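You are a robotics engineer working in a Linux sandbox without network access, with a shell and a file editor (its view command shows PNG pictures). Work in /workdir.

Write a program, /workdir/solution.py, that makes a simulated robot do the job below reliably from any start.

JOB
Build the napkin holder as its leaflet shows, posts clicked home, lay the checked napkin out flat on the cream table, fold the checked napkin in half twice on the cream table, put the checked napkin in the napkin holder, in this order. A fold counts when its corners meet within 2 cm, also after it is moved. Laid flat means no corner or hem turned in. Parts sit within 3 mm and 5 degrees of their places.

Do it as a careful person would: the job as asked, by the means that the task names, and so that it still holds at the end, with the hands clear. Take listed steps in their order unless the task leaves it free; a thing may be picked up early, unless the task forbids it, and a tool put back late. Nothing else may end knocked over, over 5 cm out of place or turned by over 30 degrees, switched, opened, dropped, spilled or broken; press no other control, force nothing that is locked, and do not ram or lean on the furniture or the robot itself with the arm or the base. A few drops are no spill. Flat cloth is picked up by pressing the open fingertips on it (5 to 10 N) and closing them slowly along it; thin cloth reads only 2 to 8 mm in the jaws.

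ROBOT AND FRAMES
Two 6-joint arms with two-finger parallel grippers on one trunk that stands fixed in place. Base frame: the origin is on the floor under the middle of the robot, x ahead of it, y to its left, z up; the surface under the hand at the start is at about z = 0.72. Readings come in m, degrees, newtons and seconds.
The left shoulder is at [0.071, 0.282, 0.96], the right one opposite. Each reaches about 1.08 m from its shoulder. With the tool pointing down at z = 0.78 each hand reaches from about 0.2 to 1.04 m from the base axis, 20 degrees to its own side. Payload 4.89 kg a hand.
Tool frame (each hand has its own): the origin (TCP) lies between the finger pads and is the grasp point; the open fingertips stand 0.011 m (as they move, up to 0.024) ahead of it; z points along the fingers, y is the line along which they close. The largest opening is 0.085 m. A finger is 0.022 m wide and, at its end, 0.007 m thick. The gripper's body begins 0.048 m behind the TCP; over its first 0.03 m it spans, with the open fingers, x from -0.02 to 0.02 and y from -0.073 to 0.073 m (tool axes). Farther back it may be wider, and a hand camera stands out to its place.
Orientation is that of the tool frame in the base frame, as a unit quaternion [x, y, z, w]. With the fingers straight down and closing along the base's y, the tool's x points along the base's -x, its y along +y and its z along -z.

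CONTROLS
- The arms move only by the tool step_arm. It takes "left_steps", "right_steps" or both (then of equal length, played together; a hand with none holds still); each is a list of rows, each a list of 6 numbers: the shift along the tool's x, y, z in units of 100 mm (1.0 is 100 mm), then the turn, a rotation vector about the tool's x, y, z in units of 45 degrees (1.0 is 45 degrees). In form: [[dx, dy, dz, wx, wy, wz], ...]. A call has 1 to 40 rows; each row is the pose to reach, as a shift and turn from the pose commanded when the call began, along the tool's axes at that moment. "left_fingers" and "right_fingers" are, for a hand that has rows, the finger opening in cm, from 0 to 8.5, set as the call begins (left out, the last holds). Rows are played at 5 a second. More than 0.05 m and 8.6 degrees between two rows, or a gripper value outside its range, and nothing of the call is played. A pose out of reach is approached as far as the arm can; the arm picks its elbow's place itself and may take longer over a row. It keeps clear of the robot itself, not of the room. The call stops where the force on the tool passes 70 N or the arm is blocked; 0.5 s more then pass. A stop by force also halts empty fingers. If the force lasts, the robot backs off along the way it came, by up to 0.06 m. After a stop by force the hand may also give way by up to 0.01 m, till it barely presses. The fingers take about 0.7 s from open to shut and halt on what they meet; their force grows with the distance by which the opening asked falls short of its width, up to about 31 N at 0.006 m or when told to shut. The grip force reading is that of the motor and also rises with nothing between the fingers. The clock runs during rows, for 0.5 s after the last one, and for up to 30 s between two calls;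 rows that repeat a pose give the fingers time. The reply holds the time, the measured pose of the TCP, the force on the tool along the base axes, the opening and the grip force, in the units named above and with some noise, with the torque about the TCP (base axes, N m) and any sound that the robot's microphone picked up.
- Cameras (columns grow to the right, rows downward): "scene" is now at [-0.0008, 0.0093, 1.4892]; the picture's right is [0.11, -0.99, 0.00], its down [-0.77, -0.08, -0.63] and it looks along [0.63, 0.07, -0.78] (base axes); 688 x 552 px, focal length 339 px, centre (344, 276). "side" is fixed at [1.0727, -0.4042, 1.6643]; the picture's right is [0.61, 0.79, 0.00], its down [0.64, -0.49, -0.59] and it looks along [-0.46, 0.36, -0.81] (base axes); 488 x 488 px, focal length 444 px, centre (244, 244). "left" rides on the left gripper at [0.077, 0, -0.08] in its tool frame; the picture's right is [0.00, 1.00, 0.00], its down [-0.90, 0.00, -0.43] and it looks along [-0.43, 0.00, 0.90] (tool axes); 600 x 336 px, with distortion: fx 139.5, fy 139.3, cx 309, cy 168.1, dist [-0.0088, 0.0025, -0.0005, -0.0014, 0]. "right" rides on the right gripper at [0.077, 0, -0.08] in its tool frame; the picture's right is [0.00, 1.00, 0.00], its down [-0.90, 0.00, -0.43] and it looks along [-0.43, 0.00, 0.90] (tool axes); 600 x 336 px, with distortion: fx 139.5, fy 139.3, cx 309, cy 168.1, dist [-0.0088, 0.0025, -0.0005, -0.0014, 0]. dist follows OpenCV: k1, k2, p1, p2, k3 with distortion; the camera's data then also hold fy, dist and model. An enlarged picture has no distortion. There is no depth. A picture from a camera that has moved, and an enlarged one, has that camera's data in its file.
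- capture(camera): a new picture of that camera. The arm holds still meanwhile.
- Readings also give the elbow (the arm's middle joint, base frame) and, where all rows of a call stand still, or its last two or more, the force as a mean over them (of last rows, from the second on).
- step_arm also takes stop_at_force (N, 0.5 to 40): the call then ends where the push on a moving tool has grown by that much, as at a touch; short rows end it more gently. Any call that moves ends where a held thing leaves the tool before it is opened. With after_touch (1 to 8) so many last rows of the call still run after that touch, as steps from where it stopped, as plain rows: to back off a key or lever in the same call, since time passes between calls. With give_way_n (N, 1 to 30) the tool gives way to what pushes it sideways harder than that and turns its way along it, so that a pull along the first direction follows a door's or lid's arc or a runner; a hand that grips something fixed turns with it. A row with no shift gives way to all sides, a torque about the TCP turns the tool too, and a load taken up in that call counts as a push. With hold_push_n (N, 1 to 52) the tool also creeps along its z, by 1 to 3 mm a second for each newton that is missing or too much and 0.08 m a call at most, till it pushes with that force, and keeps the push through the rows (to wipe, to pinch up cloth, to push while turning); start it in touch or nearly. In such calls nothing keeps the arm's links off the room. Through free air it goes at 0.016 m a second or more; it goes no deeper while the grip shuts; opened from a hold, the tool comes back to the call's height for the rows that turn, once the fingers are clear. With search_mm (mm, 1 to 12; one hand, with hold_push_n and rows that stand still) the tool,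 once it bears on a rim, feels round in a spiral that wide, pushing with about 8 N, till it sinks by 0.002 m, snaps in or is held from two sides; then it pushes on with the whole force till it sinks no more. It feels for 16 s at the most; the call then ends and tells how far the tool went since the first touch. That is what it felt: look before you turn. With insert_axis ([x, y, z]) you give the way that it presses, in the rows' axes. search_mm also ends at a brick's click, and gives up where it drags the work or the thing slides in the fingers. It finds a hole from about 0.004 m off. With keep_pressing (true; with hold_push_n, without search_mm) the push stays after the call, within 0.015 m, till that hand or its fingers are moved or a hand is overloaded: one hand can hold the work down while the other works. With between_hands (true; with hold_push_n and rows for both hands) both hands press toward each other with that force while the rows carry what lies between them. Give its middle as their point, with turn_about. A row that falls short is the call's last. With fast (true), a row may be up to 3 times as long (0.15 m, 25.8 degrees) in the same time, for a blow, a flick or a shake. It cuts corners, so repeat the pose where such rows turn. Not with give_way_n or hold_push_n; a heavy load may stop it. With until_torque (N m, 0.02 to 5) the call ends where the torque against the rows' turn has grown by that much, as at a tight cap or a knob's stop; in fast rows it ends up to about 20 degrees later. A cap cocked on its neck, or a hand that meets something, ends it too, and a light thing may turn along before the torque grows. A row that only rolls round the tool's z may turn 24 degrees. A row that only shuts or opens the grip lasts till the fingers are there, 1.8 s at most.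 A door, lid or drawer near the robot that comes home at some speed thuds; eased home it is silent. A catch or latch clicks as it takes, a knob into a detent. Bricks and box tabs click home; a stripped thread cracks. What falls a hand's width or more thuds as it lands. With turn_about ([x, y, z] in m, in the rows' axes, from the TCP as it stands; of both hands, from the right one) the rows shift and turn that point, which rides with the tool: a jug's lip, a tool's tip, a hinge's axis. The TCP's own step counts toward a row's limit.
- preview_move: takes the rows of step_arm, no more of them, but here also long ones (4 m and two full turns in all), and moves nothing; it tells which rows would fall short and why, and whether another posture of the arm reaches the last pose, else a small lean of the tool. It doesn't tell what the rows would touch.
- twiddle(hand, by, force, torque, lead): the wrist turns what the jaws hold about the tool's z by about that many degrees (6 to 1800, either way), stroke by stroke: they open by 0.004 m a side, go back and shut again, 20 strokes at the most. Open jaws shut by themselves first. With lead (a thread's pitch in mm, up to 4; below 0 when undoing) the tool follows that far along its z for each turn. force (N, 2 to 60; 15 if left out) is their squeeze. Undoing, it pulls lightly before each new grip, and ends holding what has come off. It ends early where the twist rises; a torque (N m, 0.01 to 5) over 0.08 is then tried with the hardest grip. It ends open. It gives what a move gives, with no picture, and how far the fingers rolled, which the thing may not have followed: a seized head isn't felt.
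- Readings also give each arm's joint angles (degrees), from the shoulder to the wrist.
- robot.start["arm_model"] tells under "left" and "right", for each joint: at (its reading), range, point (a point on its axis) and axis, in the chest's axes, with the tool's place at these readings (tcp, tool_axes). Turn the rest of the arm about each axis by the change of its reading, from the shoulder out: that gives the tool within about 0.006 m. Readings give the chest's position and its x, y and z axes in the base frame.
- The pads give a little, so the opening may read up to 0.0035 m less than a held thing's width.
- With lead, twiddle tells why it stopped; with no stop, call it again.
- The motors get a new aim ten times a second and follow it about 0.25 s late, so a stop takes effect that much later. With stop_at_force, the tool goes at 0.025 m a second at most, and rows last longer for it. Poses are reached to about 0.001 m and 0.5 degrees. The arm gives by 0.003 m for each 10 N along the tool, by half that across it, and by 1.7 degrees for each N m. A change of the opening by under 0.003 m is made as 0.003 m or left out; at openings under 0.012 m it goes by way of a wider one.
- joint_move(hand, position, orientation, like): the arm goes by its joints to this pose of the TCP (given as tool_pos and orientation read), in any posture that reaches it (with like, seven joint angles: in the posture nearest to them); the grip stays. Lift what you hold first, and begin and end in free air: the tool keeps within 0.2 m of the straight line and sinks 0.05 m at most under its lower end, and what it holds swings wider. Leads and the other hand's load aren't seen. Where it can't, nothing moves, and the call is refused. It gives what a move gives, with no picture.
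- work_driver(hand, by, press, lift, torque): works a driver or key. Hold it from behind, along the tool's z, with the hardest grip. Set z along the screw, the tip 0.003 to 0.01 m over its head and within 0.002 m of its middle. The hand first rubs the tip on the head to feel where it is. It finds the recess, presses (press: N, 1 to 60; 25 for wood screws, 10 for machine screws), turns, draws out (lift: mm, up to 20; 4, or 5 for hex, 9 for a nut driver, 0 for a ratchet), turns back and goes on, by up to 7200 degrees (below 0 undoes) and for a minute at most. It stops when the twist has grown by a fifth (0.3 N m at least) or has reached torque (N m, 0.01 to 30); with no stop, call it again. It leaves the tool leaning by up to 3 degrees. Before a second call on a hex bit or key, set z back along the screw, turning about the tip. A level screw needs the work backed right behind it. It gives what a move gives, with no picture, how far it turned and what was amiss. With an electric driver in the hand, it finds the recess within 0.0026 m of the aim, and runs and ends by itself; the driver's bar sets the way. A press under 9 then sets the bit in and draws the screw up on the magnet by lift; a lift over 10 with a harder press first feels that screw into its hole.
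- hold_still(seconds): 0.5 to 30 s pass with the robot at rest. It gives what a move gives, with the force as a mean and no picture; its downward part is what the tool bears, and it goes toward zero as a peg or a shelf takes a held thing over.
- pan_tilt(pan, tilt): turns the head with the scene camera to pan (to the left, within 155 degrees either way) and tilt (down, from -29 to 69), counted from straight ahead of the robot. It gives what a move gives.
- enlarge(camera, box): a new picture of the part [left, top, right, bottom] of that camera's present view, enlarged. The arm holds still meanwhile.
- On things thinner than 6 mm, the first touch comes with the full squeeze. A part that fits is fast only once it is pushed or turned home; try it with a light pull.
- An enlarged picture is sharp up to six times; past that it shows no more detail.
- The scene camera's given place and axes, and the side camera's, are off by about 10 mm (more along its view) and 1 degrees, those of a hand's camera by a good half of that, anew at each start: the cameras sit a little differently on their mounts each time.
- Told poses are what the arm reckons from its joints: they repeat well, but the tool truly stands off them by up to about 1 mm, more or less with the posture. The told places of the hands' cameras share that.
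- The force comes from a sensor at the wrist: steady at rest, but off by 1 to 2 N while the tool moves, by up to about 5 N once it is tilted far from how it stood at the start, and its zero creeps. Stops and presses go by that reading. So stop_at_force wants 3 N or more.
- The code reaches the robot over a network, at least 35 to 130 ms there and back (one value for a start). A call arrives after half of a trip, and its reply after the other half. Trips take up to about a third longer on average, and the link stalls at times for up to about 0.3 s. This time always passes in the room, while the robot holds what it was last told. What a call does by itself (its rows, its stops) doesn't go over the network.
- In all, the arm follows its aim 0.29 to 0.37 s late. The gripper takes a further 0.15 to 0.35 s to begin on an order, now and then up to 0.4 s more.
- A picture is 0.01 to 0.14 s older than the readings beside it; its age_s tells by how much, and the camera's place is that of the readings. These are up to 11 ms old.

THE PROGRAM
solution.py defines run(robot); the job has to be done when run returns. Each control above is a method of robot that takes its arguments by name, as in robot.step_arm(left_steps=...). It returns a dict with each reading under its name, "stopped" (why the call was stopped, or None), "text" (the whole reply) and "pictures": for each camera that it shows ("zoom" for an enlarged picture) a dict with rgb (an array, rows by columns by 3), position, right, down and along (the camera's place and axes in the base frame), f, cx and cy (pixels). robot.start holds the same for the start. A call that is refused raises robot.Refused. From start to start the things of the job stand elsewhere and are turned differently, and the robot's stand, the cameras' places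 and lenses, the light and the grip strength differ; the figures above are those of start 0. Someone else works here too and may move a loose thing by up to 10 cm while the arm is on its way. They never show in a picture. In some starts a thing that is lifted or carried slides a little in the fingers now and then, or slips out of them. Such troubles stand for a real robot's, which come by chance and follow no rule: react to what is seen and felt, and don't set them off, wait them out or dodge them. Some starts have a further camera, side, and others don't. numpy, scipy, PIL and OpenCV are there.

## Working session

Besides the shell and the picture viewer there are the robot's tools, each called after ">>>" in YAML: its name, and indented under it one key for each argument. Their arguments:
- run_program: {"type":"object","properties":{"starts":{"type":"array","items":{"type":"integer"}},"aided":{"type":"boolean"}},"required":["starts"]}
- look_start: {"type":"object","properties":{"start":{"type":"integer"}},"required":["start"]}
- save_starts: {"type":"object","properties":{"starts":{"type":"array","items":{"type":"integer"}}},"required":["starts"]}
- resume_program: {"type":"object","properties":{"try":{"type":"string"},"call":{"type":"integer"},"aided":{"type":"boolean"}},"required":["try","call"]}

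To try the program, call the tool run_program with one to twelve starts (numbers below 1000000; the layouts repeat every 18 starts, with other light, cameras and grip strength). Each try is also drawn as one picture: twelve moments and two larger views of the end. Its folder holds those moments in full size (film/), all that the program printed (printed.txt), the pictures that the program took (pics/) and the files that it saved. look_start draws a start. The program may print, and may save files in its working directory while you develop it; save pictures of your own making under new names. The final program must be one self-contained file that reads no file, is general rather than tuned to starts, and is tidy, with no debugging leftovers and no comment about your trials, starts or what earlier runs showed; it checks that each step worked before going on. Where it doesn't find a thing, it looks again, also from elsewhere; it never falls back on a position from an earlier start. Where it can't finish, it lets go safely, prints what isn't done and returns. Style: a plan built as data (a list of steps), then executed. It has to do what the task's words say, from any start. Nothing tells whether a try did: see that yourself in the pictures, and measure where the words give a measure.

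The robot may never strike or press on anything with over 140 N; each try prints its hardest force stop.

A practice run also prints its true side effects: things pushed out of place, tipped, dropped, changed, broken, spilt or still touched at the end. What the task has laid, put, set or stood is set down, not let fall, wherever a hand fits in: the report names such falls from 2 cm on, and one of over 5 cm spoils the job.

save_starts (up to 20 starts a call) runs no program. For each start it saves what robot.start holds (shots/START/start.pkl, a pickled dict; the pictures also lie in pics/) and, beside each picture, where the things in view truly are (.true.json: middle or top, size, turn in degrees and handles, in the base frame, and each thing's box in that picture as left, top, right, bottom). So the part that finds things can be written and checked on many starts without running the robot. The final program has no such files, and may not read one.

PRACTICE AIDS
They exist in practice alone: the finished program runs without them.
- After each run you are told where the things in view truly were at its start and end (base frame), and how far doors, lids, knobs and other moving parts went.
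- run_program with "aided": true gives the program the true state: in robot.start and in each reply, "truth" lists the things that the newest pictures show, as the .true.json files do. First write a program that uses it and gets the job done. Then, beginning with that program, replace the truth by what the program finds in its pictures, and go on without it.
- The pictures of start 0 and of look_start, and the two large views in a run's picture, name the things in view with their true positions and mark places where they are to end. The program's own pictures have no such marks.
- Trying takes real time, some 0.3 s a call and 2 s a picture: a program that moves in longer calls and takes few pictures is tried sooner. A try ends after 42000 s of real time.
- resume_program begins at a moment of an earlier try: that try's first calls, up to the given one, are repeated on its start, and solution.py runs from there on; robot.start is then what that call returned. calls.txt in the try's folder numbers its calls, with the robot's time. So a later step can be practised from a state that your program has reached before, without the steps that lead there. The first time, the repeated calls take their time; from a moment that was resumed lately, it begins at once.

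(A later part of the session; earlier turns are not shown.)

View /workdir/tmp/a.png

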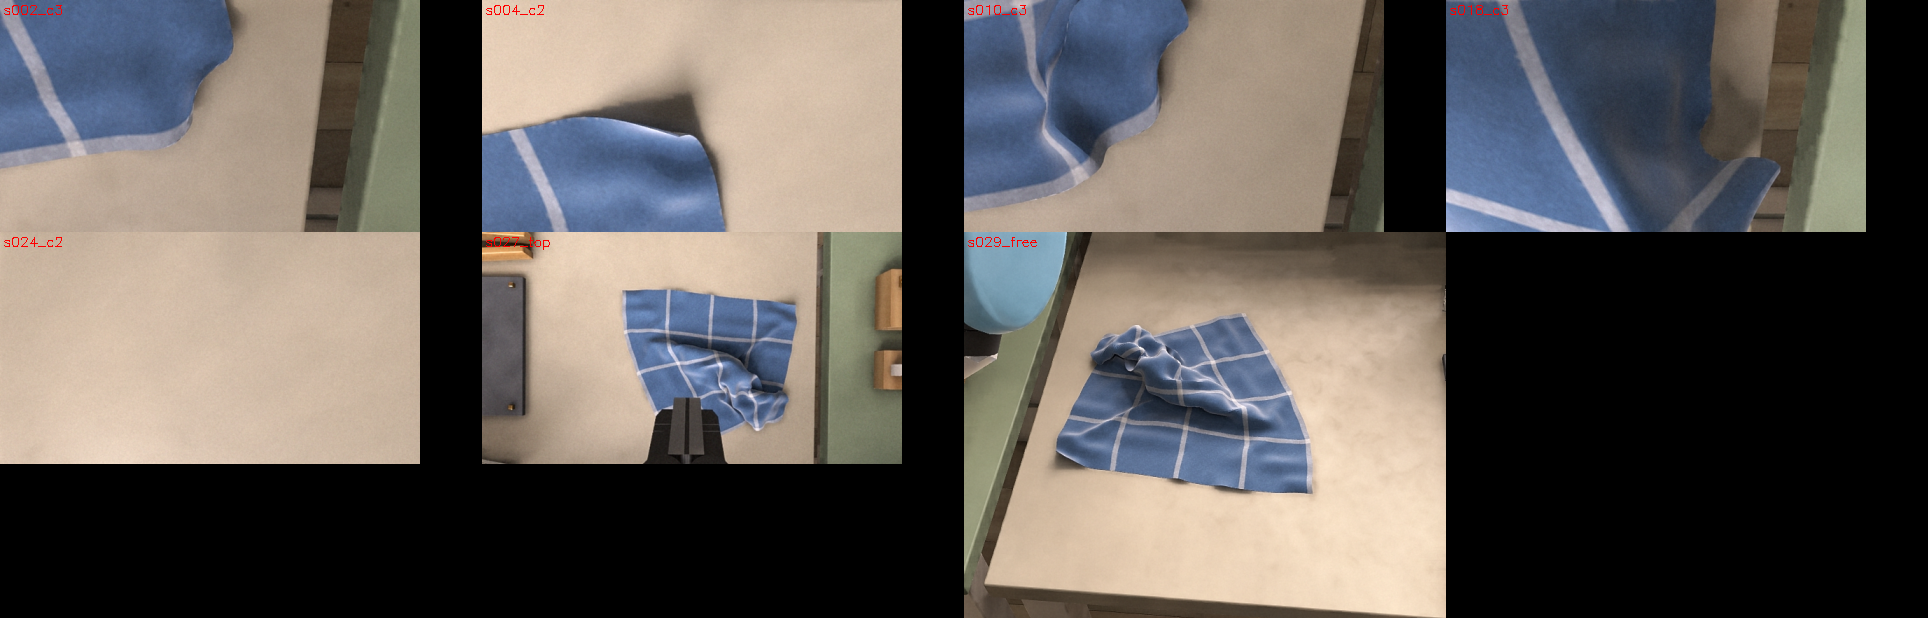

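```bash
cd /workdir; ls; ls src runs; cat src/core.py
```

```text
mk.py
mont.py
pics
runs
shots
solution.py
src
start0
tmp
runs:
002_start0
003_start4
004_start13
004_start4
004_start7
004_start9
005_start7
006_start7
007_start14
007_start16
007_start4
007_start7
008_start4
009_start4
010_start4
011_start4
012_start4
013_start4
014_start4

src:
cl0.py
core.py
dev.py
dev0.py
e1.py
e2.py
e3.py
e4.py
e5.py
import itertools

import cv2
import numpy as np
from scipy import ndimage, optimize
from scipy.spatial.transform import Rotation

HANDS = ("left", "right")
TABLE = 0.72
UP = np.array([0.0, 0.0, 1.0])
DOWN = np.diag([-1.0, 1.0, -1.0])
TIP = 0.024


class Trouble(Exception):
    """A step did not work out."""


# ---------------------------------------------------------------- geometry

def vec(*values):
    return np.array(values, float)


def norm(v):
    return float(np.linalg.norm(v))


def unit(v):
    return np.asarray(v, float) / max(norm(v), 1e-12)


def at_height(p, z):
    return vec(p[0], p[1], z)


def heading(v):
    return float(np.degrees(np.arctan2(v[1], v[0])))


def direction(degrees):
    return vec(np.cos(np.radians(degrees)), np.sin(np.radians(degrees)), 0)


def wrap(degrees, period=360.0):
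    return (degrees + period / 2) % period - period / 2


def rotation(rotvec):
    return cv2.Rodrigues(np.asarray(rotvec, float))[0]


def turn(axis, degrees):
    return rotation(unit(axis) * np.radians(degrees))


def pose(position, axes=None):
    frame = np.eye(4)
    frame[:3, 3] = position
    if axes is not None:
        frame[:3, :3] = axes
    return frame


def shifted(frame, shift):
    return pose(frame[:3, 3] + shift, frame[:3, :3])


def apply(frame, points):
    return np.asarray(points) @ frame[:3, :3].T + frame[:3, 3]


def facing(yaw, tilt=0.0, lean=0.0):
    """Tool axes: fingers down and the camera's back towards `yaw`; `tilt` swings the fingertips
    forward about the closing line, `lean` swings them to the left."""
    return turn(UP, yaw) @ turn((1, 0, 0), lean) @ turn((0, 1, 0), -tilt) @ DOWN


def swing_and_yaw(axes):
    pivot = np.cross(-UP, axes[:, 2])
    swing = unit(pivot) * np.arctan2(norm(pivot), -axes[2, 2])
    return swing, heading(-(rotation(-swing) @ axes)[:, 0])


# ---------------------------------------------------------------- the arms

class Arm:
    """Closed-form inverse kinematics of one arm, elbow up, from the robot's own arm model."""

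    def __init__(self, name, start):
        model = start["arm_model"][name]
        points = np.array(model["point"]) + start["chest position"]
        across = unit(model["axis"][1])
        flat = [p - across * (p @ across) for p in points]
        self.mirror = vec(1, -1 if name == "left" else 1, 1)
        self.root = points[0]
        self.upper, self.fore = norm(flat[3] - flat[1]), norm(flat[4] - flat[3])
        self.side = abs((points[5] - points[0]) @ across)
        self.wrist = abs((points[6] - points[5]) @ unit(model["axis"][5]))
        self.hand = abs((np.array(model["tcp"]) - model["point"][5]) @ unit(model["axis"][6]))
        self.limits = np.delete(np.array(model["range"]), 2, 0)

    def solve(self, frame):
        """Joint angles and the places of shoulder, elbow, forearm's end and two wrist joints."""
        x, z = frame[:3, 0] * self.mirror, frame[:3, 2] * self.mirror
        centre = (frame[:3, 3] - self.root) * self.mirror - z * self.hand
        if np.hypot(*centre[:2]) < self.side + 0.05:
            return None
        pan = heading(centre) - np.degrees(np.arcsin(self.side / np.hypot(*centre[:2])))
        out, across = direction(pan), direction(pan + 90)
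        link = unit(np.cross(z, across))
        end = centre - link * self.wrist - across * self.side
        bend = (end @ end - self.upper ** 2 - self.fore ** 2) / (2 * self.upper * self.fore)
        if abs(bend) >= 1:
            return None
        elbow = np.arccos(bend)
        lift = np.arctan2(end @ out, end[2]) - np.arctan2(self.fore * np.sin(elbow), self.upper + self.fore * bend)
        pitch = np.degrees(lift + elbow) - wrap(np.degrees(np.arctan2(link @ out, link[2])) - 90)
        roll = np.degrees(np.arctan2(np.cross(x, link) @ z, -x @ link))
        angles = vec(pan, np.degrees(lift), np.degrees(elbow), pitch, np.degrees(np.arccos(z @ across)), roll)
        knee = self.upper * (out * np.sin(lift) + UP * np.cos(lift))
        places = np.array([across * self.side, knee, end, end + across * self.side, centre])
        return angles, places * self.mirror + self.root

    def margin(self, frame):
        """Degrees left to the nearest joint limit or singular posture; below 0 if out of reach."""
        solution = self.solve(frame)
        if solution is None:
            return -90.0
        q = solution[0]
        return float(min((q - self.limits[:, 0]).min(), (self.limits[:, 1] - q).min(),
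                         q[2] - 10, q[4] - 20, 160 - q[4]))

    def yaw(self, frame):
        """The tool's yaw, counted so that a straight change of it keeps the last joint in range."""
        yaw = swing_and_yaw(frame[:3, :3])[1]
        solution = self.solve(frame)
        rough = heading(frame[:3, 3] - self.root) if solution is None else \
            (solution[0][0] - solution[0][5]) * self.mirror[1]
        return rough + wrap(yaw - rough)

    def line(self, begin, end):
        """The pose as a function of the share of the way, and the turn in degrees."""
        swings = [swing_and_yaw(f[:3, :3])[0] for f in (begin, end)]
        yaws = [self.yaw(f) for f in (begin, end)]

        def between(s):
            axes = rotation(swings[0] + s * (swings[1] - swings[0])) @ facing(yaws[0] + s * (yaws[1] - yaws[0]))
            return pose(begin[:3, 3] + s * (end[:3, 3] - begin[:3, 3]), axes)

        stops = [between(s)[:3, :3] for s in np.linspace(0, 1, 5)]
        return between, 4 * max(np.degrees(Rotation.from_matrix(a.T @ b).magnitude())
                                for a, b in zip(stops, stops[1:]))


class Rig:
    """The robot's calls, in poses of the base frame."""

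    def __init__(self, robot):
        self.robot = robot
        self.state = dict(robot.start)
        self.arms = {hand: Arm(hand, robot.start) for hand in HANDS}

    def call(self, name, **arguments):
        reply = getattr(self.robot, name)(**arguments)
        self.state.update(reply)
        return reply

    def tool(self, hand):
        return pose(self.state[hand + "_tool_pos"], Rotation.from_quat(self.state[hand + "_orientation"]).as_matrix())

    def place(self, hand):
        return np.array(self.state[hand + "_tool_pos"])

    def force(self, hand):
        return np.array(self.state[hand + "_ft_force"])

    def opening(self, hand):
        return self.state[hand + "_opening"]

    def rows(self, paths, speed):
        """Cut the hands' paths, which have equally many stops, into rows that they play together."""
        rows = {hand: [] for hand in paths}
        last = {hand: self.tool(hand) for hand in paths}
        for stops in zip(*paths.values()):
            goal = dict(zip(paths, stops))
            lines = {hand: self.arms[hand].line(last[hand], goal[hand]) for hand in paths}
            count = max(max(norm(goal[h][:3, 3] - last[h][:3, 3]) * 5 / speed, lines[h][1] / 8.2) for h in paths)
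            count = max(1, int(np.ceil(count - 0.02)))
            for hand in paths:
                rows[hand] += [lines[hand][0](k / count) for k in range(1, count + 1)]
            last = goal
        return rows

    def follow(self, paths, speed=0.24, fingers=None, rest=0, **options):
        """Move along straight pieces at `speed` (m/s); `fingers` is an opening in m."""
        rows = self.rows(paths, speed)
        rows = {hand: frames + frames[-1:] * rest for hand, frames in rows.items()}
        origin = {hand: self.tool(hand) for hand in paths}
        for first in range(0, len(next(iter(rows.values()))), 40):
            arguments = dict(options)
            for hand, frames in rows.items():
                steps = [np.linalg.inv(origin[hand]) @ frame for frame in frames[first:first + 40]]
                arguments[hand + "_steps"] = [
                    np.r_[s[:3, 3] * 10, Rotation.from_matrix(s[:3, :3]).as_rotvec() * 4 / np.pi].tolist()
                    for s in steps]
                origin[hand] = origin[hand] @ steps[-1]
                if fingers is not None:
                    arguments[hand + "_fingers"] = 100 * float(fingers)
            reply = self.call("step_arm", **arguments)
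            if reply["stopped"]:
                break
        return reply

    def move(self, hand, *stops, **options):
        return self.follow({hand: stops}, **options)

    def nudge(self, hand, shift, **options):
        return self.move(hand, shifted(self.tool(hand), shift), **options)

    def stay(self, hands, rows=2, fingers=None, **options):
        for hand in [hands] if isinstance(hands, str) else hands:
            options[hand + "_steps"] = [[0.0] * 6] * rows
            if fingers is not None:
                options[hand + "_fingers"] = 100 * float(fingers)
        return self.call("step_arm", **options)
```

```bash
cd /workdir; cat src/dev.py; cat src/cl0.py; cat mk.py mont.py; cat shots/0/pics/000_scene.true.json | head -150
```

```text
import os, time, pickle
np.set_printoptions(precision=4, suppress=True, linewidth=150)
START = int(os.getcwd().split('start')[-1].split('_')[0]) if 'start' in os.getcwd() else -1
T0 = time.time()
_call = Rig.call
def _logged(self, name, **k):
    r = _call(self, name, **k)
    self.n = getattr(self, 'n', 0) + 1
    extra = [l for l in r['text'].split('\n') if not l.startswith(('t:', 'left_', 'right_', 'chest', 'head', 'left j', 'right j')) and 'times; it has' not in l]
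    with open('log.txt', 'a') as f:
        f.write(f"#{self.n} t={self.state['t']} real={time.time()-T0:.0f} {name} " + str({a: (len(b) if a.endswith('_steps') else b) for a, b in k.items()}) + ''.join(
            f" | {h[0]} {self.state[h+'_tool_pos']} F{self.state[h+'_ft_force']} o={self.state[h+'_opening']} g={self.state[h+'_gripper_force']}" for h in HANDS if h + '_steps' in k) + ' ' + ' / '.join(extra) + '\n')
    return r
Rig.call = _logged
def note(*a):
    with open('log.txt', 'a') as f:
        print('   >>', *a, file=f)
def truth(rig, name):
    return [t for t in rig.state.get('truth', []) if t['name'] == name]
def snap(rig, cam, p, rad, tag):
    "dev picture about world point p"
    if cam in HANDS:
        c = dict(f=139.5, cx=309, cy=168); d = apply(np.linalg.inv(rig.tool(cam)), p) - vec(.077, 0, -.08)
        v = vec(d[1], d @ vec(-.903, 0, -.43), d @ vec(-.43, 0, .903)); W, H = 600, 336
    else:
        if not hasattr(rig, 'sc') or rig.sc[0] != rig.state['head pan, tilt']:
            rig.sc = rig.state['head pan, tilt'], rig.call('capture', camera='scene')['pictures']['scene']
        c = rig.sc[1]; d = p - c['position']; v = vec(d @ c['right'], d @ c['down'], d @ c['along']); H, W = c['rgb'].shape[:2]
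    u = c['cx'] + c['f'] * v[0] / v[2]; w = c['cy'] + c['f'] * v[1] / v[2]; r = c['f'] * rad / v[2]
    rx = min(r * W / H, W / 2); r = min(r, H / 2); u = np.clip(u, rx, W - rx); w = np.clip(w, r, H - r)
    pic = rig.call('enlarge', camera=cam, box=[int(u - rx), int(w - r), int(u + rx), int(w + r)])['pictures']['zoom']
    cv2.imwrite(f's{rig.n:03d}_{tag}.png', pic['rgb'][:, :, ::-1])
    return pic
def best_axes(rig, hand, p, yaw, tilts=(0, 10, 20, 30, 40, 50)):
    for t in tilts:
        for y in (yaw, yaw + 180):
            y = wrap(y)
            for s in (1, -1):
                F = pose(p, facing(y, s * t))
                if rig.arms[hand].margin(F) > 8 and abs(y) <= 100:
                    return F
    raise Trouble('reach')
def pinch(rig, frames, opening=0.04, push=7):
    "frames: hand -> pose with the fingertip point on the table"
    tcp = {h: shifted(F, -F[:3, 2] * 0.0225) for h, F in frames.items()}
    rig.follow({h: [shifted(F, UP * 0.09), shifted(F, UP * 0.012)] for h, F in tcp.items()}, fingers=opening)
    rig.stay(list(frames), 6, hold_push_n=push)
    rig.stay(list(frames), 5, fingers=0, hold_push_n=push)
def corners(rig):
    return np.array(truth(rig, 'checked napkin')[0]['own_corners'])
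def overview(rig, W, tag):
    pic = snap(rig, 'scene', W, 0.25, tag); t = truth(rig, 'checked napkin')
    note(tag, t and (t[0]['own_corners'], t[0]['lies_open'], t[0]['top_z']))
    return pic
def pair(c, half, z, tilt=0, lean=0, yaw=0):
    return {'left': pose(vec(c[0], c[1] + half, z), facing(yaw, tilt, 0) if not lean else turn((1,0,0), -lean) @ facing(yaw, tilt)),
            'right': pose(vec(c[0], c[1] - half, z), facing(-yaw, tilt, 0) if not lean else turn((1,0,0), lean) @ facing(-yaw, tilt))}
def both(rig, *stops, **k):
    return rig.follow({h: [s[h] for s in stops] for h in HANDS}, **k)
def hand_view(rig, hand, W, tag, rad=0.24, z=1.12):
    rig.move(hand, pose(vec(W[0] - 0.08, W[1], z), facing(0, -10)))
    pic = snap(rig, hand, at_height(W, TABLE), rad, tag); t = truth(rig, 'checked napkin')
    note(tag, t and (t[0]['own_corners'], t[0]['lies_open'], t[0]['top_z']))
    return pic
def yaw_near(a, ref):
    return ref + wrap(a - ref, 180)
def tips(rig, tag):
    for h in HANDS:
        snap(rig, h, apply(rig.tool(h), vec(0, 0, 0.02)), 0.035, tag + h[0])
def taut(rig, extra=0.03, force=3):
    e = unit(rig.place('left') - rig.place('right'))
    rig.follow({'left': [shifted(rig.tool('left'), e * extra)], 'right': [shifted(rig.tool('right'), -e * extra)]}, stop_at_force=force)
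    note('span', norm(rig.place('left') - rig.place('right')), rig.force('left'), rig.force('right'))
def shift2(rig, *shifts, **k):
    return rig.follow({h: [shifted(rig.tool(h), s) for s in shifts] for h in HANDS}, **k)
def clear(rig):
    rig.follow({h: [shifted(rig.tool(h), UP * 0.1), shifted(rig.tool(h), vec(0, 0.1 if h == 'left' else -0.25, 0.3))] for h in HANDS})
def top(rig, W, tag):
    rig.move('left', pose(vec(W[0] + 0.07, W[1], 1.12), facing(0, -25)))
    pic = snap(rig, 'left', at_height(W, TABLE), 0.22, tag); t = truth(rig, 'checked napkin')
    note(tag, t and (t[0]['own_corners'], t[0]['lies_open'], t[0]['top_z']))
def tip_reach(o):
    return float(np.interp(o, [0, .02, .035, .045, .06, .07, .08, .085], [.024, .0242, .0235, .022, .019, .016, .0128, .011]))
def pinch(rig, frames, opening=0.06, push=6, rows=4):
    tcp = {h: shifted(F, -F[:3, 2] * tip_reach(opening)) for h, F in frames.items()}
    rig.follow({h: [shifted(F, UP * 0.09), shifted(F, UP * 0.007)] for h, F in tcp.items()}, fingers=opening)
    rig.stay(list(frames), 5, hold_push_n=push)
    rig.stay(list(frames), rows, fingers=0, hold_push_n=push)
    note('pinch', [rig.opening(h) for h in frames])
    return min(rig.opening(h) for h in frames) > 0.0005
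def stroke(rig, starts, ends, push=3, yaws=None):
    "shut fingertips stroke the cloth"
    F = {h: pose(at_height(starts[h], TABLE + 0.024), facing(yaws[h] if yaws else 0)) for h in starts}
    rig.follow({h: [shifted(F[h], UP * 0.05), shifted(F[h], UP * 0.006)] for h in F}, fingers=0)
    rig.stay(list(F), 4, hold_push_n=push)
    rig.follow({h: [shifted(rig.tool(h), at_height(ends[h] - starts[h], 0))] for h in F}, speed=0.05, hold_push_n=push)
    note('stroke', [rig.force(h) for h in F])
    rig.follow({h: [shifted(rig.tool(h), UP * 0.05)] for h in F})
def close_up(rig, hand, p, tag, yaw=0):
    F = pose(vec(0, 0, 0), facing(yaw, 0)); F[:3, 3] = at_height(p, TABLE + 0.10) + direction(yaw) * 0.035
    rig.move(hand, F, fingers=0.085 if rig.opening(hand) > 0.01 else None)
    snap(rig, hand, at_height(p, TABLE), 0.05, tag); t = truth(rig, 'checked napkin')
    note(tag, t and (t[0]['own_corners'], t[0]['lies_open'], t[0]['top_z']))
def pin(rig, hand, p, yaw=0, push=8):
    F = pose(at_height(p, TABLE + 0.024), facing(yaw))
    rig.move(hand, shifted(F, UP * 0.06), shifted(F, UP * 0.006), fingers=0)
    rig.stay(hand, 5, hold_push_n=push, keep_pressing=True)
#!/usr/bin/env python3
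import sys
open('/workdir/solution.py','w').write('\n'.join(open('/workdir/src/'+n+'.py').read() for n in sys.argv[1:]))
compile(open('/workdir/solution.py').read(),'solution.py','exec')
#!/usr/bin/env python3
"""mont.py out cols scale files..."""
import sys,cv2,numpy as np,os
out,cols,sc=sys.argv[1],int(sys.argv[2]),float(sys.argv[3])
ims=[]
for f in sys.argv[4:]:
    i=cv2.imread(f); i=cv2.resize(i,None,fx=sc,fy=sc,interpolation=cv2.INTER_AREA)
    cv2.putText(i,os.path.basename(f)[:-4],(3,14),0,0.45,(0,0,255),1); ims.append(i)
W=max(i.shape[1] for i in ims); rows=[]
for k in range(0,len(ims),cols):
    g=ims[k:k+cols]; H=max(i.shape[0] for i in g); r=np.zeros((H,W*cols,3),np.uint8)
    for j,i in enumerate(g): r[:i.shape[0],j*W:j*W+i.shape[1]]=i
    rows.append(r)
cv2.imwrite('/workdir/tmp/'+out+'.png',np.vstack(rows))
{"time_s": 0.0, "things": [{"name": "oak slat", "centre": [0.523, 0.045, 0.736], "size": [0.203, 0.012, 0.032], "yaw": -90.0, "tilt": 0, "foot_top_z": [0.72, 0.752], "box": [315, 300, 392, 316]}, {"name": "oak slat", "centre": [0.489, 0.169, 0.736], "size": [0.203, 0.012, 0.032], "yaw": 90.0, "tilt": 0, "foot_top_z": [0.72, 0.752], "box": [267, 306, 344, 323]}, {"name": "oak slat", "centre": [0.637, -0.116, 0.736], "size": [0.203, 0.012, 0.032], "yaw": 5.0, "tilt": 0, "foot_top_z": [0.72, 0.752], "box": [407, 250, 420, 312]}, {"name": "oak slat", "centre": [0.701, -0.163, 0.736], "size": [0.203, 0.012, 0.032], "yaw": 0.0, "tilt": 0, "foot_top_z": [0.72, 0.752], "box": [425, 239, 434, 294]}, {"name": "grooved post", "centre": [0.59, -0.237, 0.735], "size": [0.03, 0.03, 0.048], "yaw": -113.0, "tilt": 90, "foot_top_z": [0.72, 0.75], "box": [449, 286, 467, 307]}, {"name": "grooved post", "centre": [0.461, -0.015, 0.735], "size": [0.03, 0.03, 0.048], "yaw":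 156.0, "tilt": 90, "foot_top_z": [0.72, 0.75], "box": [365, 321, 385, 338]}, {"name": "grooved post", "centre": [0.803, -0.245, 0.735], "size": [0.03, 0.03, 0.048], "yaw": -52.0, "tilt": 90, "foot_top_z": [0.72, 0.75], "box": [444, 233, 463, 250]}, {"name": "grooved post", "centre": [0.522, -0.323, 0.735], "size": [0.03, 0.03, 0.048], "yaw": 99.0, "tilt": 90, "foot_top_z": [0.72, 0.75], "box": [482, 308, 508, 332]}, {"name": "checked napkin", "centre": [0.646, 0.419, 0.742], "corners": [[0.577, 0.372, 0.728], [0.679, 0.314, 0.747], [0.736, 0.485, 0.738], [0.655, 0.546, 0.721]], "top_z": 0.787, "own_corners": [[0.589, 0.449, 0.721], [0.632, 0.322, 0.725], [0.679, 0.314, 0.747], [0.668, 0.551, 0.721]], "lies_open": 0.24, "box": [194, 240, 269, 284]}, {"name": "cream table", "top": [0.785, -0.27, 0.72], "size": [1.95, 0.68], "yaw": -90.0}, {"name": "napkin holder", "top": [0.671, 0.046, 0.732], "size": [0.204, 0.204], "yaw": 89.0}, {"name": "napkin holder", "centre": [0.671, 0.046, 0.73], "size": [0.254, 0.254, 0.021], "yaw": 89.0, "tilt": 0, "foot_top_z": [0.72, 0.741], "box": [307, 235, 401, 308]}]}
```

View /workdir/start0/pics/000_scene.png

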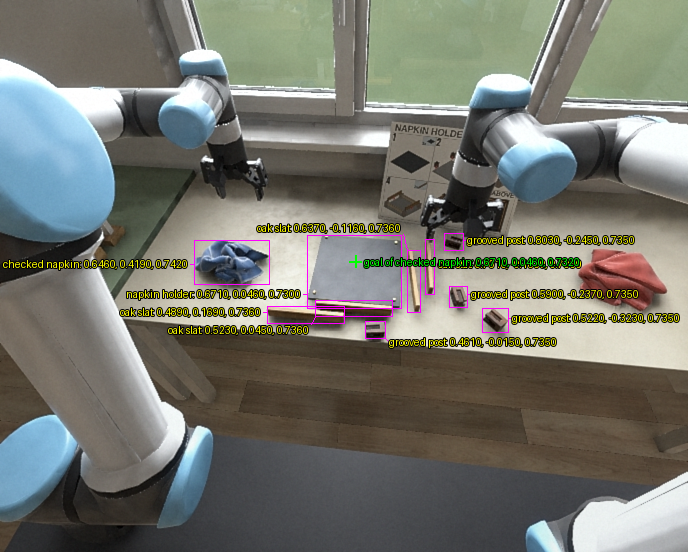

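```bash
cd /workdir; ls runs/00*/ | head -120; cat runs/014_start4/log.txt | cut -c1-330
```

```text
runs/002_start0/:
calls.txt
film
film.png
pics
printed.txt
solution.py

runs/003_start4/:
calls.txt
film
film.png
pics
printed.txt
solution.py

runs/004_start13/:
calls.txt
film
film.png
pics
printed.txt
solution.py

runs/004_start4/:
calls.txt
film
film.png
pics
printed.txt
solution.py

runs/004_start7/:
calls.txt
film
film.png
pics
printed.txt
solution.py

runs/004_start9/:
calls.txt
film
film.png
pics
printed.txt
solution.py

runs/005_start7/:
calls.txt
film
film.png
pics
printed.txt
solution.py

runs/006_start7/:
calls.txt
film
film.png
pics
printed.txt
solution.py

runs/007_start14/:
calls.txt
film
film.png
log.txt
pics
printed.txt
s003_begin.png
s007_pinched.png
s010_lifted.png
s012_taut.png
s014_laid.png
s017_free.png
solution.py

runs/007_start16/:
calls.txt
film
film.png
log.txt
pics
printed.txt
s003_begin.png
s007_pinched.png
s010_lifted.png
s012_taut.png
s014_laid.png
s017_free.png
solution.py

runs/007_start4/:
calls.txt
film
film.png
log.txt
pics
printed.txt
s003_begin.png
s007_pinched.png
s010_lifted.png
s012_taut.png
s014_laid.png
s017_free.png
solution.py

runs/007_start7/:
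calls.txt
film
film.png
log.txt
pics
printed.txt
s003_begin.png
s007_pinched.png
s010_lifted.png
s012_taut.png
#1 t=128.4 real=103 step_arm {'left_steps': 8} | l [0.7334, 0.266, 0.8202] F[-1.0, -0.6, 0.6] o=0.0 g=33.8 
#2 t=128.4 real=103 enlarge {'camera': 'left', 'box': [240, 100, 377, 177]} 
   >> c3 ([[0.775, -0.028, 0.721], [0.463, -0.114, 0.722], [0.403, 0.197, 0.74], [0.692, 0.255, 0.721]], 0.95, 0.74)
#3 t=130.8 real=105 step_arm {'left_steps': 7} | l [0.4297, 0.1991, 0.8189] F[-0.3, -0.2, 0.6] o=0.0 g=33.5 
#4 t=130.8 real=106 enlarge {'camera': 'left', 'box': [239, 98, 378, 176]} 
   >> c2 ([[0.775, -0.028, 0.721], [0.463, -0.114, 0.722], [0.403, 0.197, 0.74], [0.692, 0.255, 0.721]], 0.95, 0.74)
#5 t=133.0 real=108 step_arm {'left_steps': 7, 'left_fingers': 0.0} | l [0.6907, 0.2478, 0.7489] F[0.3, -0.1, 0.5] o=0.0 g=33.5 
#6 t=134.5 real=112 step_arm {'hold_push_n': 4, 'left_steps': 4} | l [0.6906, 0.2477, 0.7452] F[-0.6, 0.2, 2.8] o=0.0 g=33.4 
#7 t=136.2 real=117 step_arm {'hold_push_n': 4, 'left_steps': 5} | l [0.6645, 0.2052, 0.7453] F[0.4, 0.9, 2.8] o=0.0 g=33.8 
   >> stroke [array([0.4, 0.9, 2.8])]
#8 t=137.3 real=119 step_arm {'left_steps': 2} | l [0.6641, 0.2059, 0.7936] F[-0.4, -0.1, -0.6] o=0.0 g=34.0 
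#9 t=139.0 real=120 step_arm {'left_steps': 4} | l [0.7193, 0.2391, 0.8197] F[-1.0, -0.3, -0.3] o=0.0 g=34.3 
#10 t=139.0 real=121 enlarge {'camera': 'left', 'box': [240, 99, 378, 176]} 
   >> c3 ([[0.775, -0.027, 0.721], [0.463, -0.114, 0.722], [0.403, 0.197, 0.74], [0.669, 0.227, 0.72]], 0.91, 0.747)
#11 t=142.2 real=124 step_arm {'right_steps': 12, 'right_fingers': 0.0} | r [0.5606, -0.0297, 0.7495] F[-0.7, 0.4, 0.1] o=0.0 g=22.2 
#12 t=144.0 real=129 step_arm {'hold_push_n': 8, 'keep_pressing': True, 'right_steps': 5} | r [0.5608, -0.0294, 0.745] F[-2.1, -1.8, 8.3] o=0.0 g=22.4 
#13 t=145.8 real=136 step_arm {'left_steps': 5, 'left_fingers': 0.0} | l [0.6487, 0.1794, 0.7495] F[-0.6, 0.1, 0.1] o=0.0 g=33.3 
#14 t=147.3 real=141 step_arm {'hold_push_n': 2, 'left_steps': 4} | l [0.6484, 0.1796, 0.7476] F[-0.2, 0.2, 0.5] o=0.0 g=33.2 
#15 t=150.7 real=157 step_arm {'hold_push_n': 2, 'left_steps': 13} | l [0.715, 0.2887, 0.7458] F[-3.3, -6.8, 0.5] o=0.0 g=33.9 
   >> stroke [array([-3.3, -6.8,  0.5])]
#16 t=151.8 real=163 step_arm {'left_steps': 2} | l [0.7143, 0.2883, 0.7939] F[-3.5, -6.1, -1.6] o=0.0 g=33.8 
#17 t=153.3 real=169 step_arm {'left_steps': 4} | l [0.7348, 0.2652, 0.8194] F[-3.7, -4.7, -1.8] o=0.0 g=34.0 
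#18 t=153.3 real=170 enlarge {'camera': 'left', 'box': [239, 98, 377, 176]} 
   >> c3 ([[0.787, 0.064, 0.721], [0.486, -0.034, 0.721], [0.511, 0.262, 0.74], [0.765, 0.285, 0.738]], 0.68, 0.797)
#19 t=155.7 real=178 step_arm {'left_steps': 8, 'left_fingers': 0.0} | l [0.4465, 0.1681, 0.7503] F[0.5, -0.2, 0.4] o=0.0 g=33.6 
#20 t=157.2 real=183 step_arm {'hold_push_n': 2, 'left_steps': 4} | l [0.4469, 0.1683, 0.7486] F[-0.2, 0.1, 0.4] o=0.0 g=34.2 
#21 t=159.7 real=191 step_arm {'hold_push_n': 2, 'left_steps': 9} | l [0.372, 0.2179, 0.744] F[1.0, -1.1, 2.8] o=0.0 g=34.0 
   >> stroke [array([ 1. , -1.1,  2.8])]
#22 t=160.8 real=195 step_arm {'left_steps': 2} | l [0.3715, 0.2182, 0.793] F[-0.4, 0.1, -0.5] o=0.0 g=33.8 
#23 t=163.0 real=202 step_arm {'left_steps': 7} | l [0.43, 0.1996, 0.8196] F[-0.8, 0.4, 0.0] o=0.0 g=33.5 
#24 t=163.0 real=202 enlarge {'camera': 'left', 'box': [239, 99, 378, 176]} 
   >> c2 ([[0.787, 0.051, 0.721], [0.484, -0.049, 0.721], [0.509, 0.268, 0.738], [0.702, 0.245, 0.722]], 0.66, 0.77)
#25 t=165.8 real=206 step_arm {'left_steps': 10, 'right_steps': 10} | l [0.4304, 0.3003, 1.1193] F[-0.3, -0.6, -0.5] o=0.0 g=34.1 | r [0.5603, -0.2783, 1.0431] F[-0.7, 0.6, 0.3] o=0.0 g=22.4 
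#26 t=168.1 real=208 step_arm {'left_steps': 7} | l [0.6557, 0.0753, 1.1197] F[0.2, 0.8, 0.8] o=0.0 g=34.0 
#27 t=168.1 real=208 enlarge {'camera': 'left', 'box': [200, 96, 417, 217]} 
   >> top ([[0.787, 0.051, 0.721], [0.482, -0.05, 0.721], [0.509, 0.268, 0.738], [0.702, 0.245, 0.722]], 0.67, 0.77)
#28 t=168.1 real=209 capture {'camera': 'scene'} taken
#29 t=168.1 real=210 enlarge {'camera': 'scene', 'box': [236, 210, 437, 371]} 
   >> free ([[0.787, 0.051, 0.721], [0.482, -0.05, 0.721], [0.509, 0.268, 0.738], [0.702, 0.245, 0.722]], 0.67, 0.77)
```

```bash
cd /workdir; ls runs/002_start0/pics runs/003_start4/pics runs/004_start13/pics runs/005_start7/pics | grep png | tr '\n' ' '; python3 - <<'E'
import json,glob,numpy as np
for s in range(18):
    T={}
    for f in glob.glob(f'shots/{s}/pics/*.true.json'):
        for t in json.load(open(f))['things']:
            c=t.get('centre') or t.get('top')
            T[(t['name'],tuple(c))]=t
    b=[t for t in T.values() if t['name']=='napkin holder' and 'centre' in t][0]
    B=np.array(b['centre'][:2])
    print(s,B,b['yaw'],'P',[ (*(np.round((np.array(t['centre'][:2])-B)*100).astype(int).tolist()),int(t['yaw']),t['tilt']) for t in T.values() if t['name']=='grooved post'],'S',[ (*(np.round((np.array(t['centre'][:2])-B)*100).astype(int).tolist()),int(t['yaw'])) for t in T.values() if t['name']=='oak slat'],'N',[np.round((np.array(t['centre'][:2])-B)*100).astype(int).tolist() for t in T.values() if t['name']=='checked napkin'])
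E
```

```text
000_left.png 000_right.png 000_scene.png 000_side.png 001_zoom.png 003_zoom.png 004_zoom.png 005_zoom.png 006_zoom.png 007_zoom.png 008_zoom.png 009_zoom.png 010_zoom.png 011_zoom.png 000_left.png 000_right.png 000_scene.png 000_side.png 002_scene.png 005_zoom.png 010_zoom.png 012_zoom.png 015_zoom.png 017_scene.png 018_zoom.png 019_side.png 020_left.png 000_left.png 000_right.png 000_scene.png 000_side.png 002_zoom.png 004_zoom.png 018_scene.png 000_left.png 000_right.png 000_scene.png 000_side.png 008_scene.png 0 [0.671 0.046] 89.0 P [(-8, -28, -113, 90), (-21, -6, 156, 90), (13, -29, -52, 90), (-15, -37, 99, 90)] S [(-15, 0, -90), (-18, 12, 90), (-3, -16, 5), (3, -21, 0)] N [[-3, 37]]
1 [0.79  0.045] -90.0 P [(-14, -37, -180, 90), (-3, -32, 151, 90), (-13, -27, -149, 90), (-15, -18, 92, 90)] S [(-17, 8, -92), (-22, 3, 81), (6, -16, -4), (2, -23, 6)] N [[2, 42]]
2 [0.84  0.045] -90.0 P [(-10, -36, 112, 90), (-18, -32, -30, 90), (-7, -22, 94, 90), (1, -31, 158, 90)] S [(-17, 1, -97), (-22, -5, -94), (2, -16, 0), (12, -29, 127)] N [[5, 42]]
3 [0.69  0.045] -90.0 P [(-8, -17, -56, 90), (-10, -28, 72, 90), (-19, -34, -146, 90), (-19, -26, 42, 90)] S [(-17, -1, -88), (-22, -8, -101), (3, -34, -153), (0, -22, -1)] N [[4, 44]]
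4 [ 0.59  -0.355] -90.0 P [(-9, -29, 38, 90), (-17, -26, -121, 90), (2, -35, 95, 90), (2, -28, 73, 90)] S [(-16, 4, -87), (-20, 4, -93), (2, -17, 5), (2, -21, 0)] N [[-1, 40]]
5 [ 0.74  -0.005] -90.0 P [(-5, -23, -124, 90), (8, -24, -137, 90), (-15, -36, 37, 90), (-12, -24, 160, 90)] S [(-18, 5, 100), (-23, 10, 92), (2, -16, -1), (0, -33, 24)] N [[-4, 37]]
6 [ 0.64  -0.105] -90.0 P [(-15, -18, -89, 90), (-19, -25, 29, 90), (-5, -33, -60, 90), (4, -34, -15, 90)] S [(-18, 0, -85), (-22, -8, -86), (2, -16, 4), (2, -21, 0)] N [[4, 40]]
7 [ 0.44  -0.105] -90.0 P [(-9, -36, 113, 90), (-16, -23, -110, 90), (1, -29, -45, 90), (-19, -17, 173, 90)] S [(-16, -1, -94), (-21, -1, 96), (-1, -17, -1), (2, -21, 0)] N [[1, 42]]
8 [ 0.69  -0.055] -90.0 P [(-17, -30, 124, 90), (12, -25, -119, 90), (-18, -17, 125, 90), (-9, -26, 78, 90)] S [(-15, -1, -90), (-20, -1, -86), (-2, -17, 3), (4, -21, -1)] N [[1, 42]]
9 [0.49  0.145] -90.0 P [(-8, -42, 31, 90), (-13, -34, -154, 90), (-16, -15, -26, 90), (-17, -23, 136, 90)] S [(-16, 2, 90), (-21, 2, -102), (3, -16, 4), (2, -27, 29)] N [[-1, 40]]Traceback (most recent call last):
  File "<stdin>", line 8, in <module>
IndexError: list index out of range
```

```bash
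cd /workdir; python3 - <<'E'
import json,glob,numpy as np
for s in range(10,18):
    T={}
    for f in glob.glob(f'shots/{s}/pics/*.true.json'):
        for t in json.load(open(f))['things']:
            c=t.get('centre') or t.get('top')
            T[(t['name'],tuple(c))]=t
    b=[t for t in T.values() if t['name']=='napkin holder'][0]
    B=np.array((b.get('centre') or b['top'])[:2])
    print(s,B,b['yaw'],'P',[ (*(np.round((np.array(t['centre'][:2])-B)*100).astype(int).tolist()),int(t['yaw']),t['tilt']) for t in T.values() if t['name']=='grooved post'],'S',[ (*(np.round((np.array(t['centre'][:2])-B)*100).astype(int).tolist()),int(t['yaw'])) for t in T.values() if t['name']=='oak slat'],'N',[np.round((np.array(t['centre'][:2])-B)*100).astype(int).tolist() for t in T.values() if t['name']=='checked napkin'])
E
./mont.py a 2 1 runs/003_start4/pics/005_zoom.png runs/003_start4/pics/010_zoom.png runs/003_start4/pics/012_zoom.png runs/003_start4/pics/015_zoom.png runs/003_start4/pics/020_left.png runs/004_start13/pics/002_zoom.png
```

```text
10 [ 0.84  -0.305] -90.0 P [(-15, -25, -12, 90), (-3, -23, -86, 90), (-20, -15, 176, 90), (-18, -40, 157, 90)] S [(-16, 1, -88), (-21, 4, -96), (-2, -16, -6), (-1, -34, -43)] N [[-1, 41]]
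11 [ 0.84  -0.205] -90.0 P [(-17, -41, -56, 90), (-14, -33, 2, 90), (-5, -24, -85, 0), (-15, -22, 23, 90)] S [(-18, 3, -89), (-22, -11, -91), (0, -18, 10), (0, -35, -152)] N [[2, 35]]
12 [0.79  0.045] -90.0 P [(-20, -32, 143, 90), (-7, -38, -21, 90), (-19, -21, -122, 90), (-9, -29, 72, 90)] S [(-18, 5, -91), (-21, 0, -91), (6, -17, -178), (7, -30, 160)] N [[-1, 36]]
13 [0.89  0.045] -90.0 P [(-14, -18, -85, 0), (-15, -32, -118, 90), (-14, -38, 35, 90), (-22, -18, 145, 90)] S [(-15, 3, -90), (-20, 4, -86), (4, -26, -176), (3, -18, 167)] N [[0, 34]]
14 [ 0.59  -0.455] -90.0 P [(-9, -41, -134, 90), (-21, -29, 87, 90), (-18, -21, -66, 90), (-10, -32, 56, 90)] S [(-15, 2, -89), (-19, 2, -95), (-2, -22, -180), (6, -35, -26)] N [[-2, 36]]
15 [ 0.84  -0.055] -90.0 P [(-19, -13, 52, 90), (-16, -19, -67, 90), (-10, -28, 57, 90), (5, -16, -108, 90)] S [(-17, 1, -91), (-21, 4, -94), (4, -33, 56), (3, -21, 3)] N [[0, 34]]
16 [ 0.54  -0.005] -90.0 P [(-1, -32, 172, 90), (-2, -40, -72, 90), (-20, -16, -143, 90), (-13, -27, -113, 90)] S [(-17, 1, -88), (-21, 0, -81), (1, -18, 1), (5, -21, -2)] N [[3, 34]]
17 [ 0.74  -0.005] -90.0 P [(4, -24, 4, 90), (-20, -16, 39, 90), (-9, -24, -77, 0), (-20, -31, -130, 90)] S [(-17, 4, -93), (-22, 4, -88), (1, -17, 4), (0, -32, 163)] N [[-3, 39]]
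```

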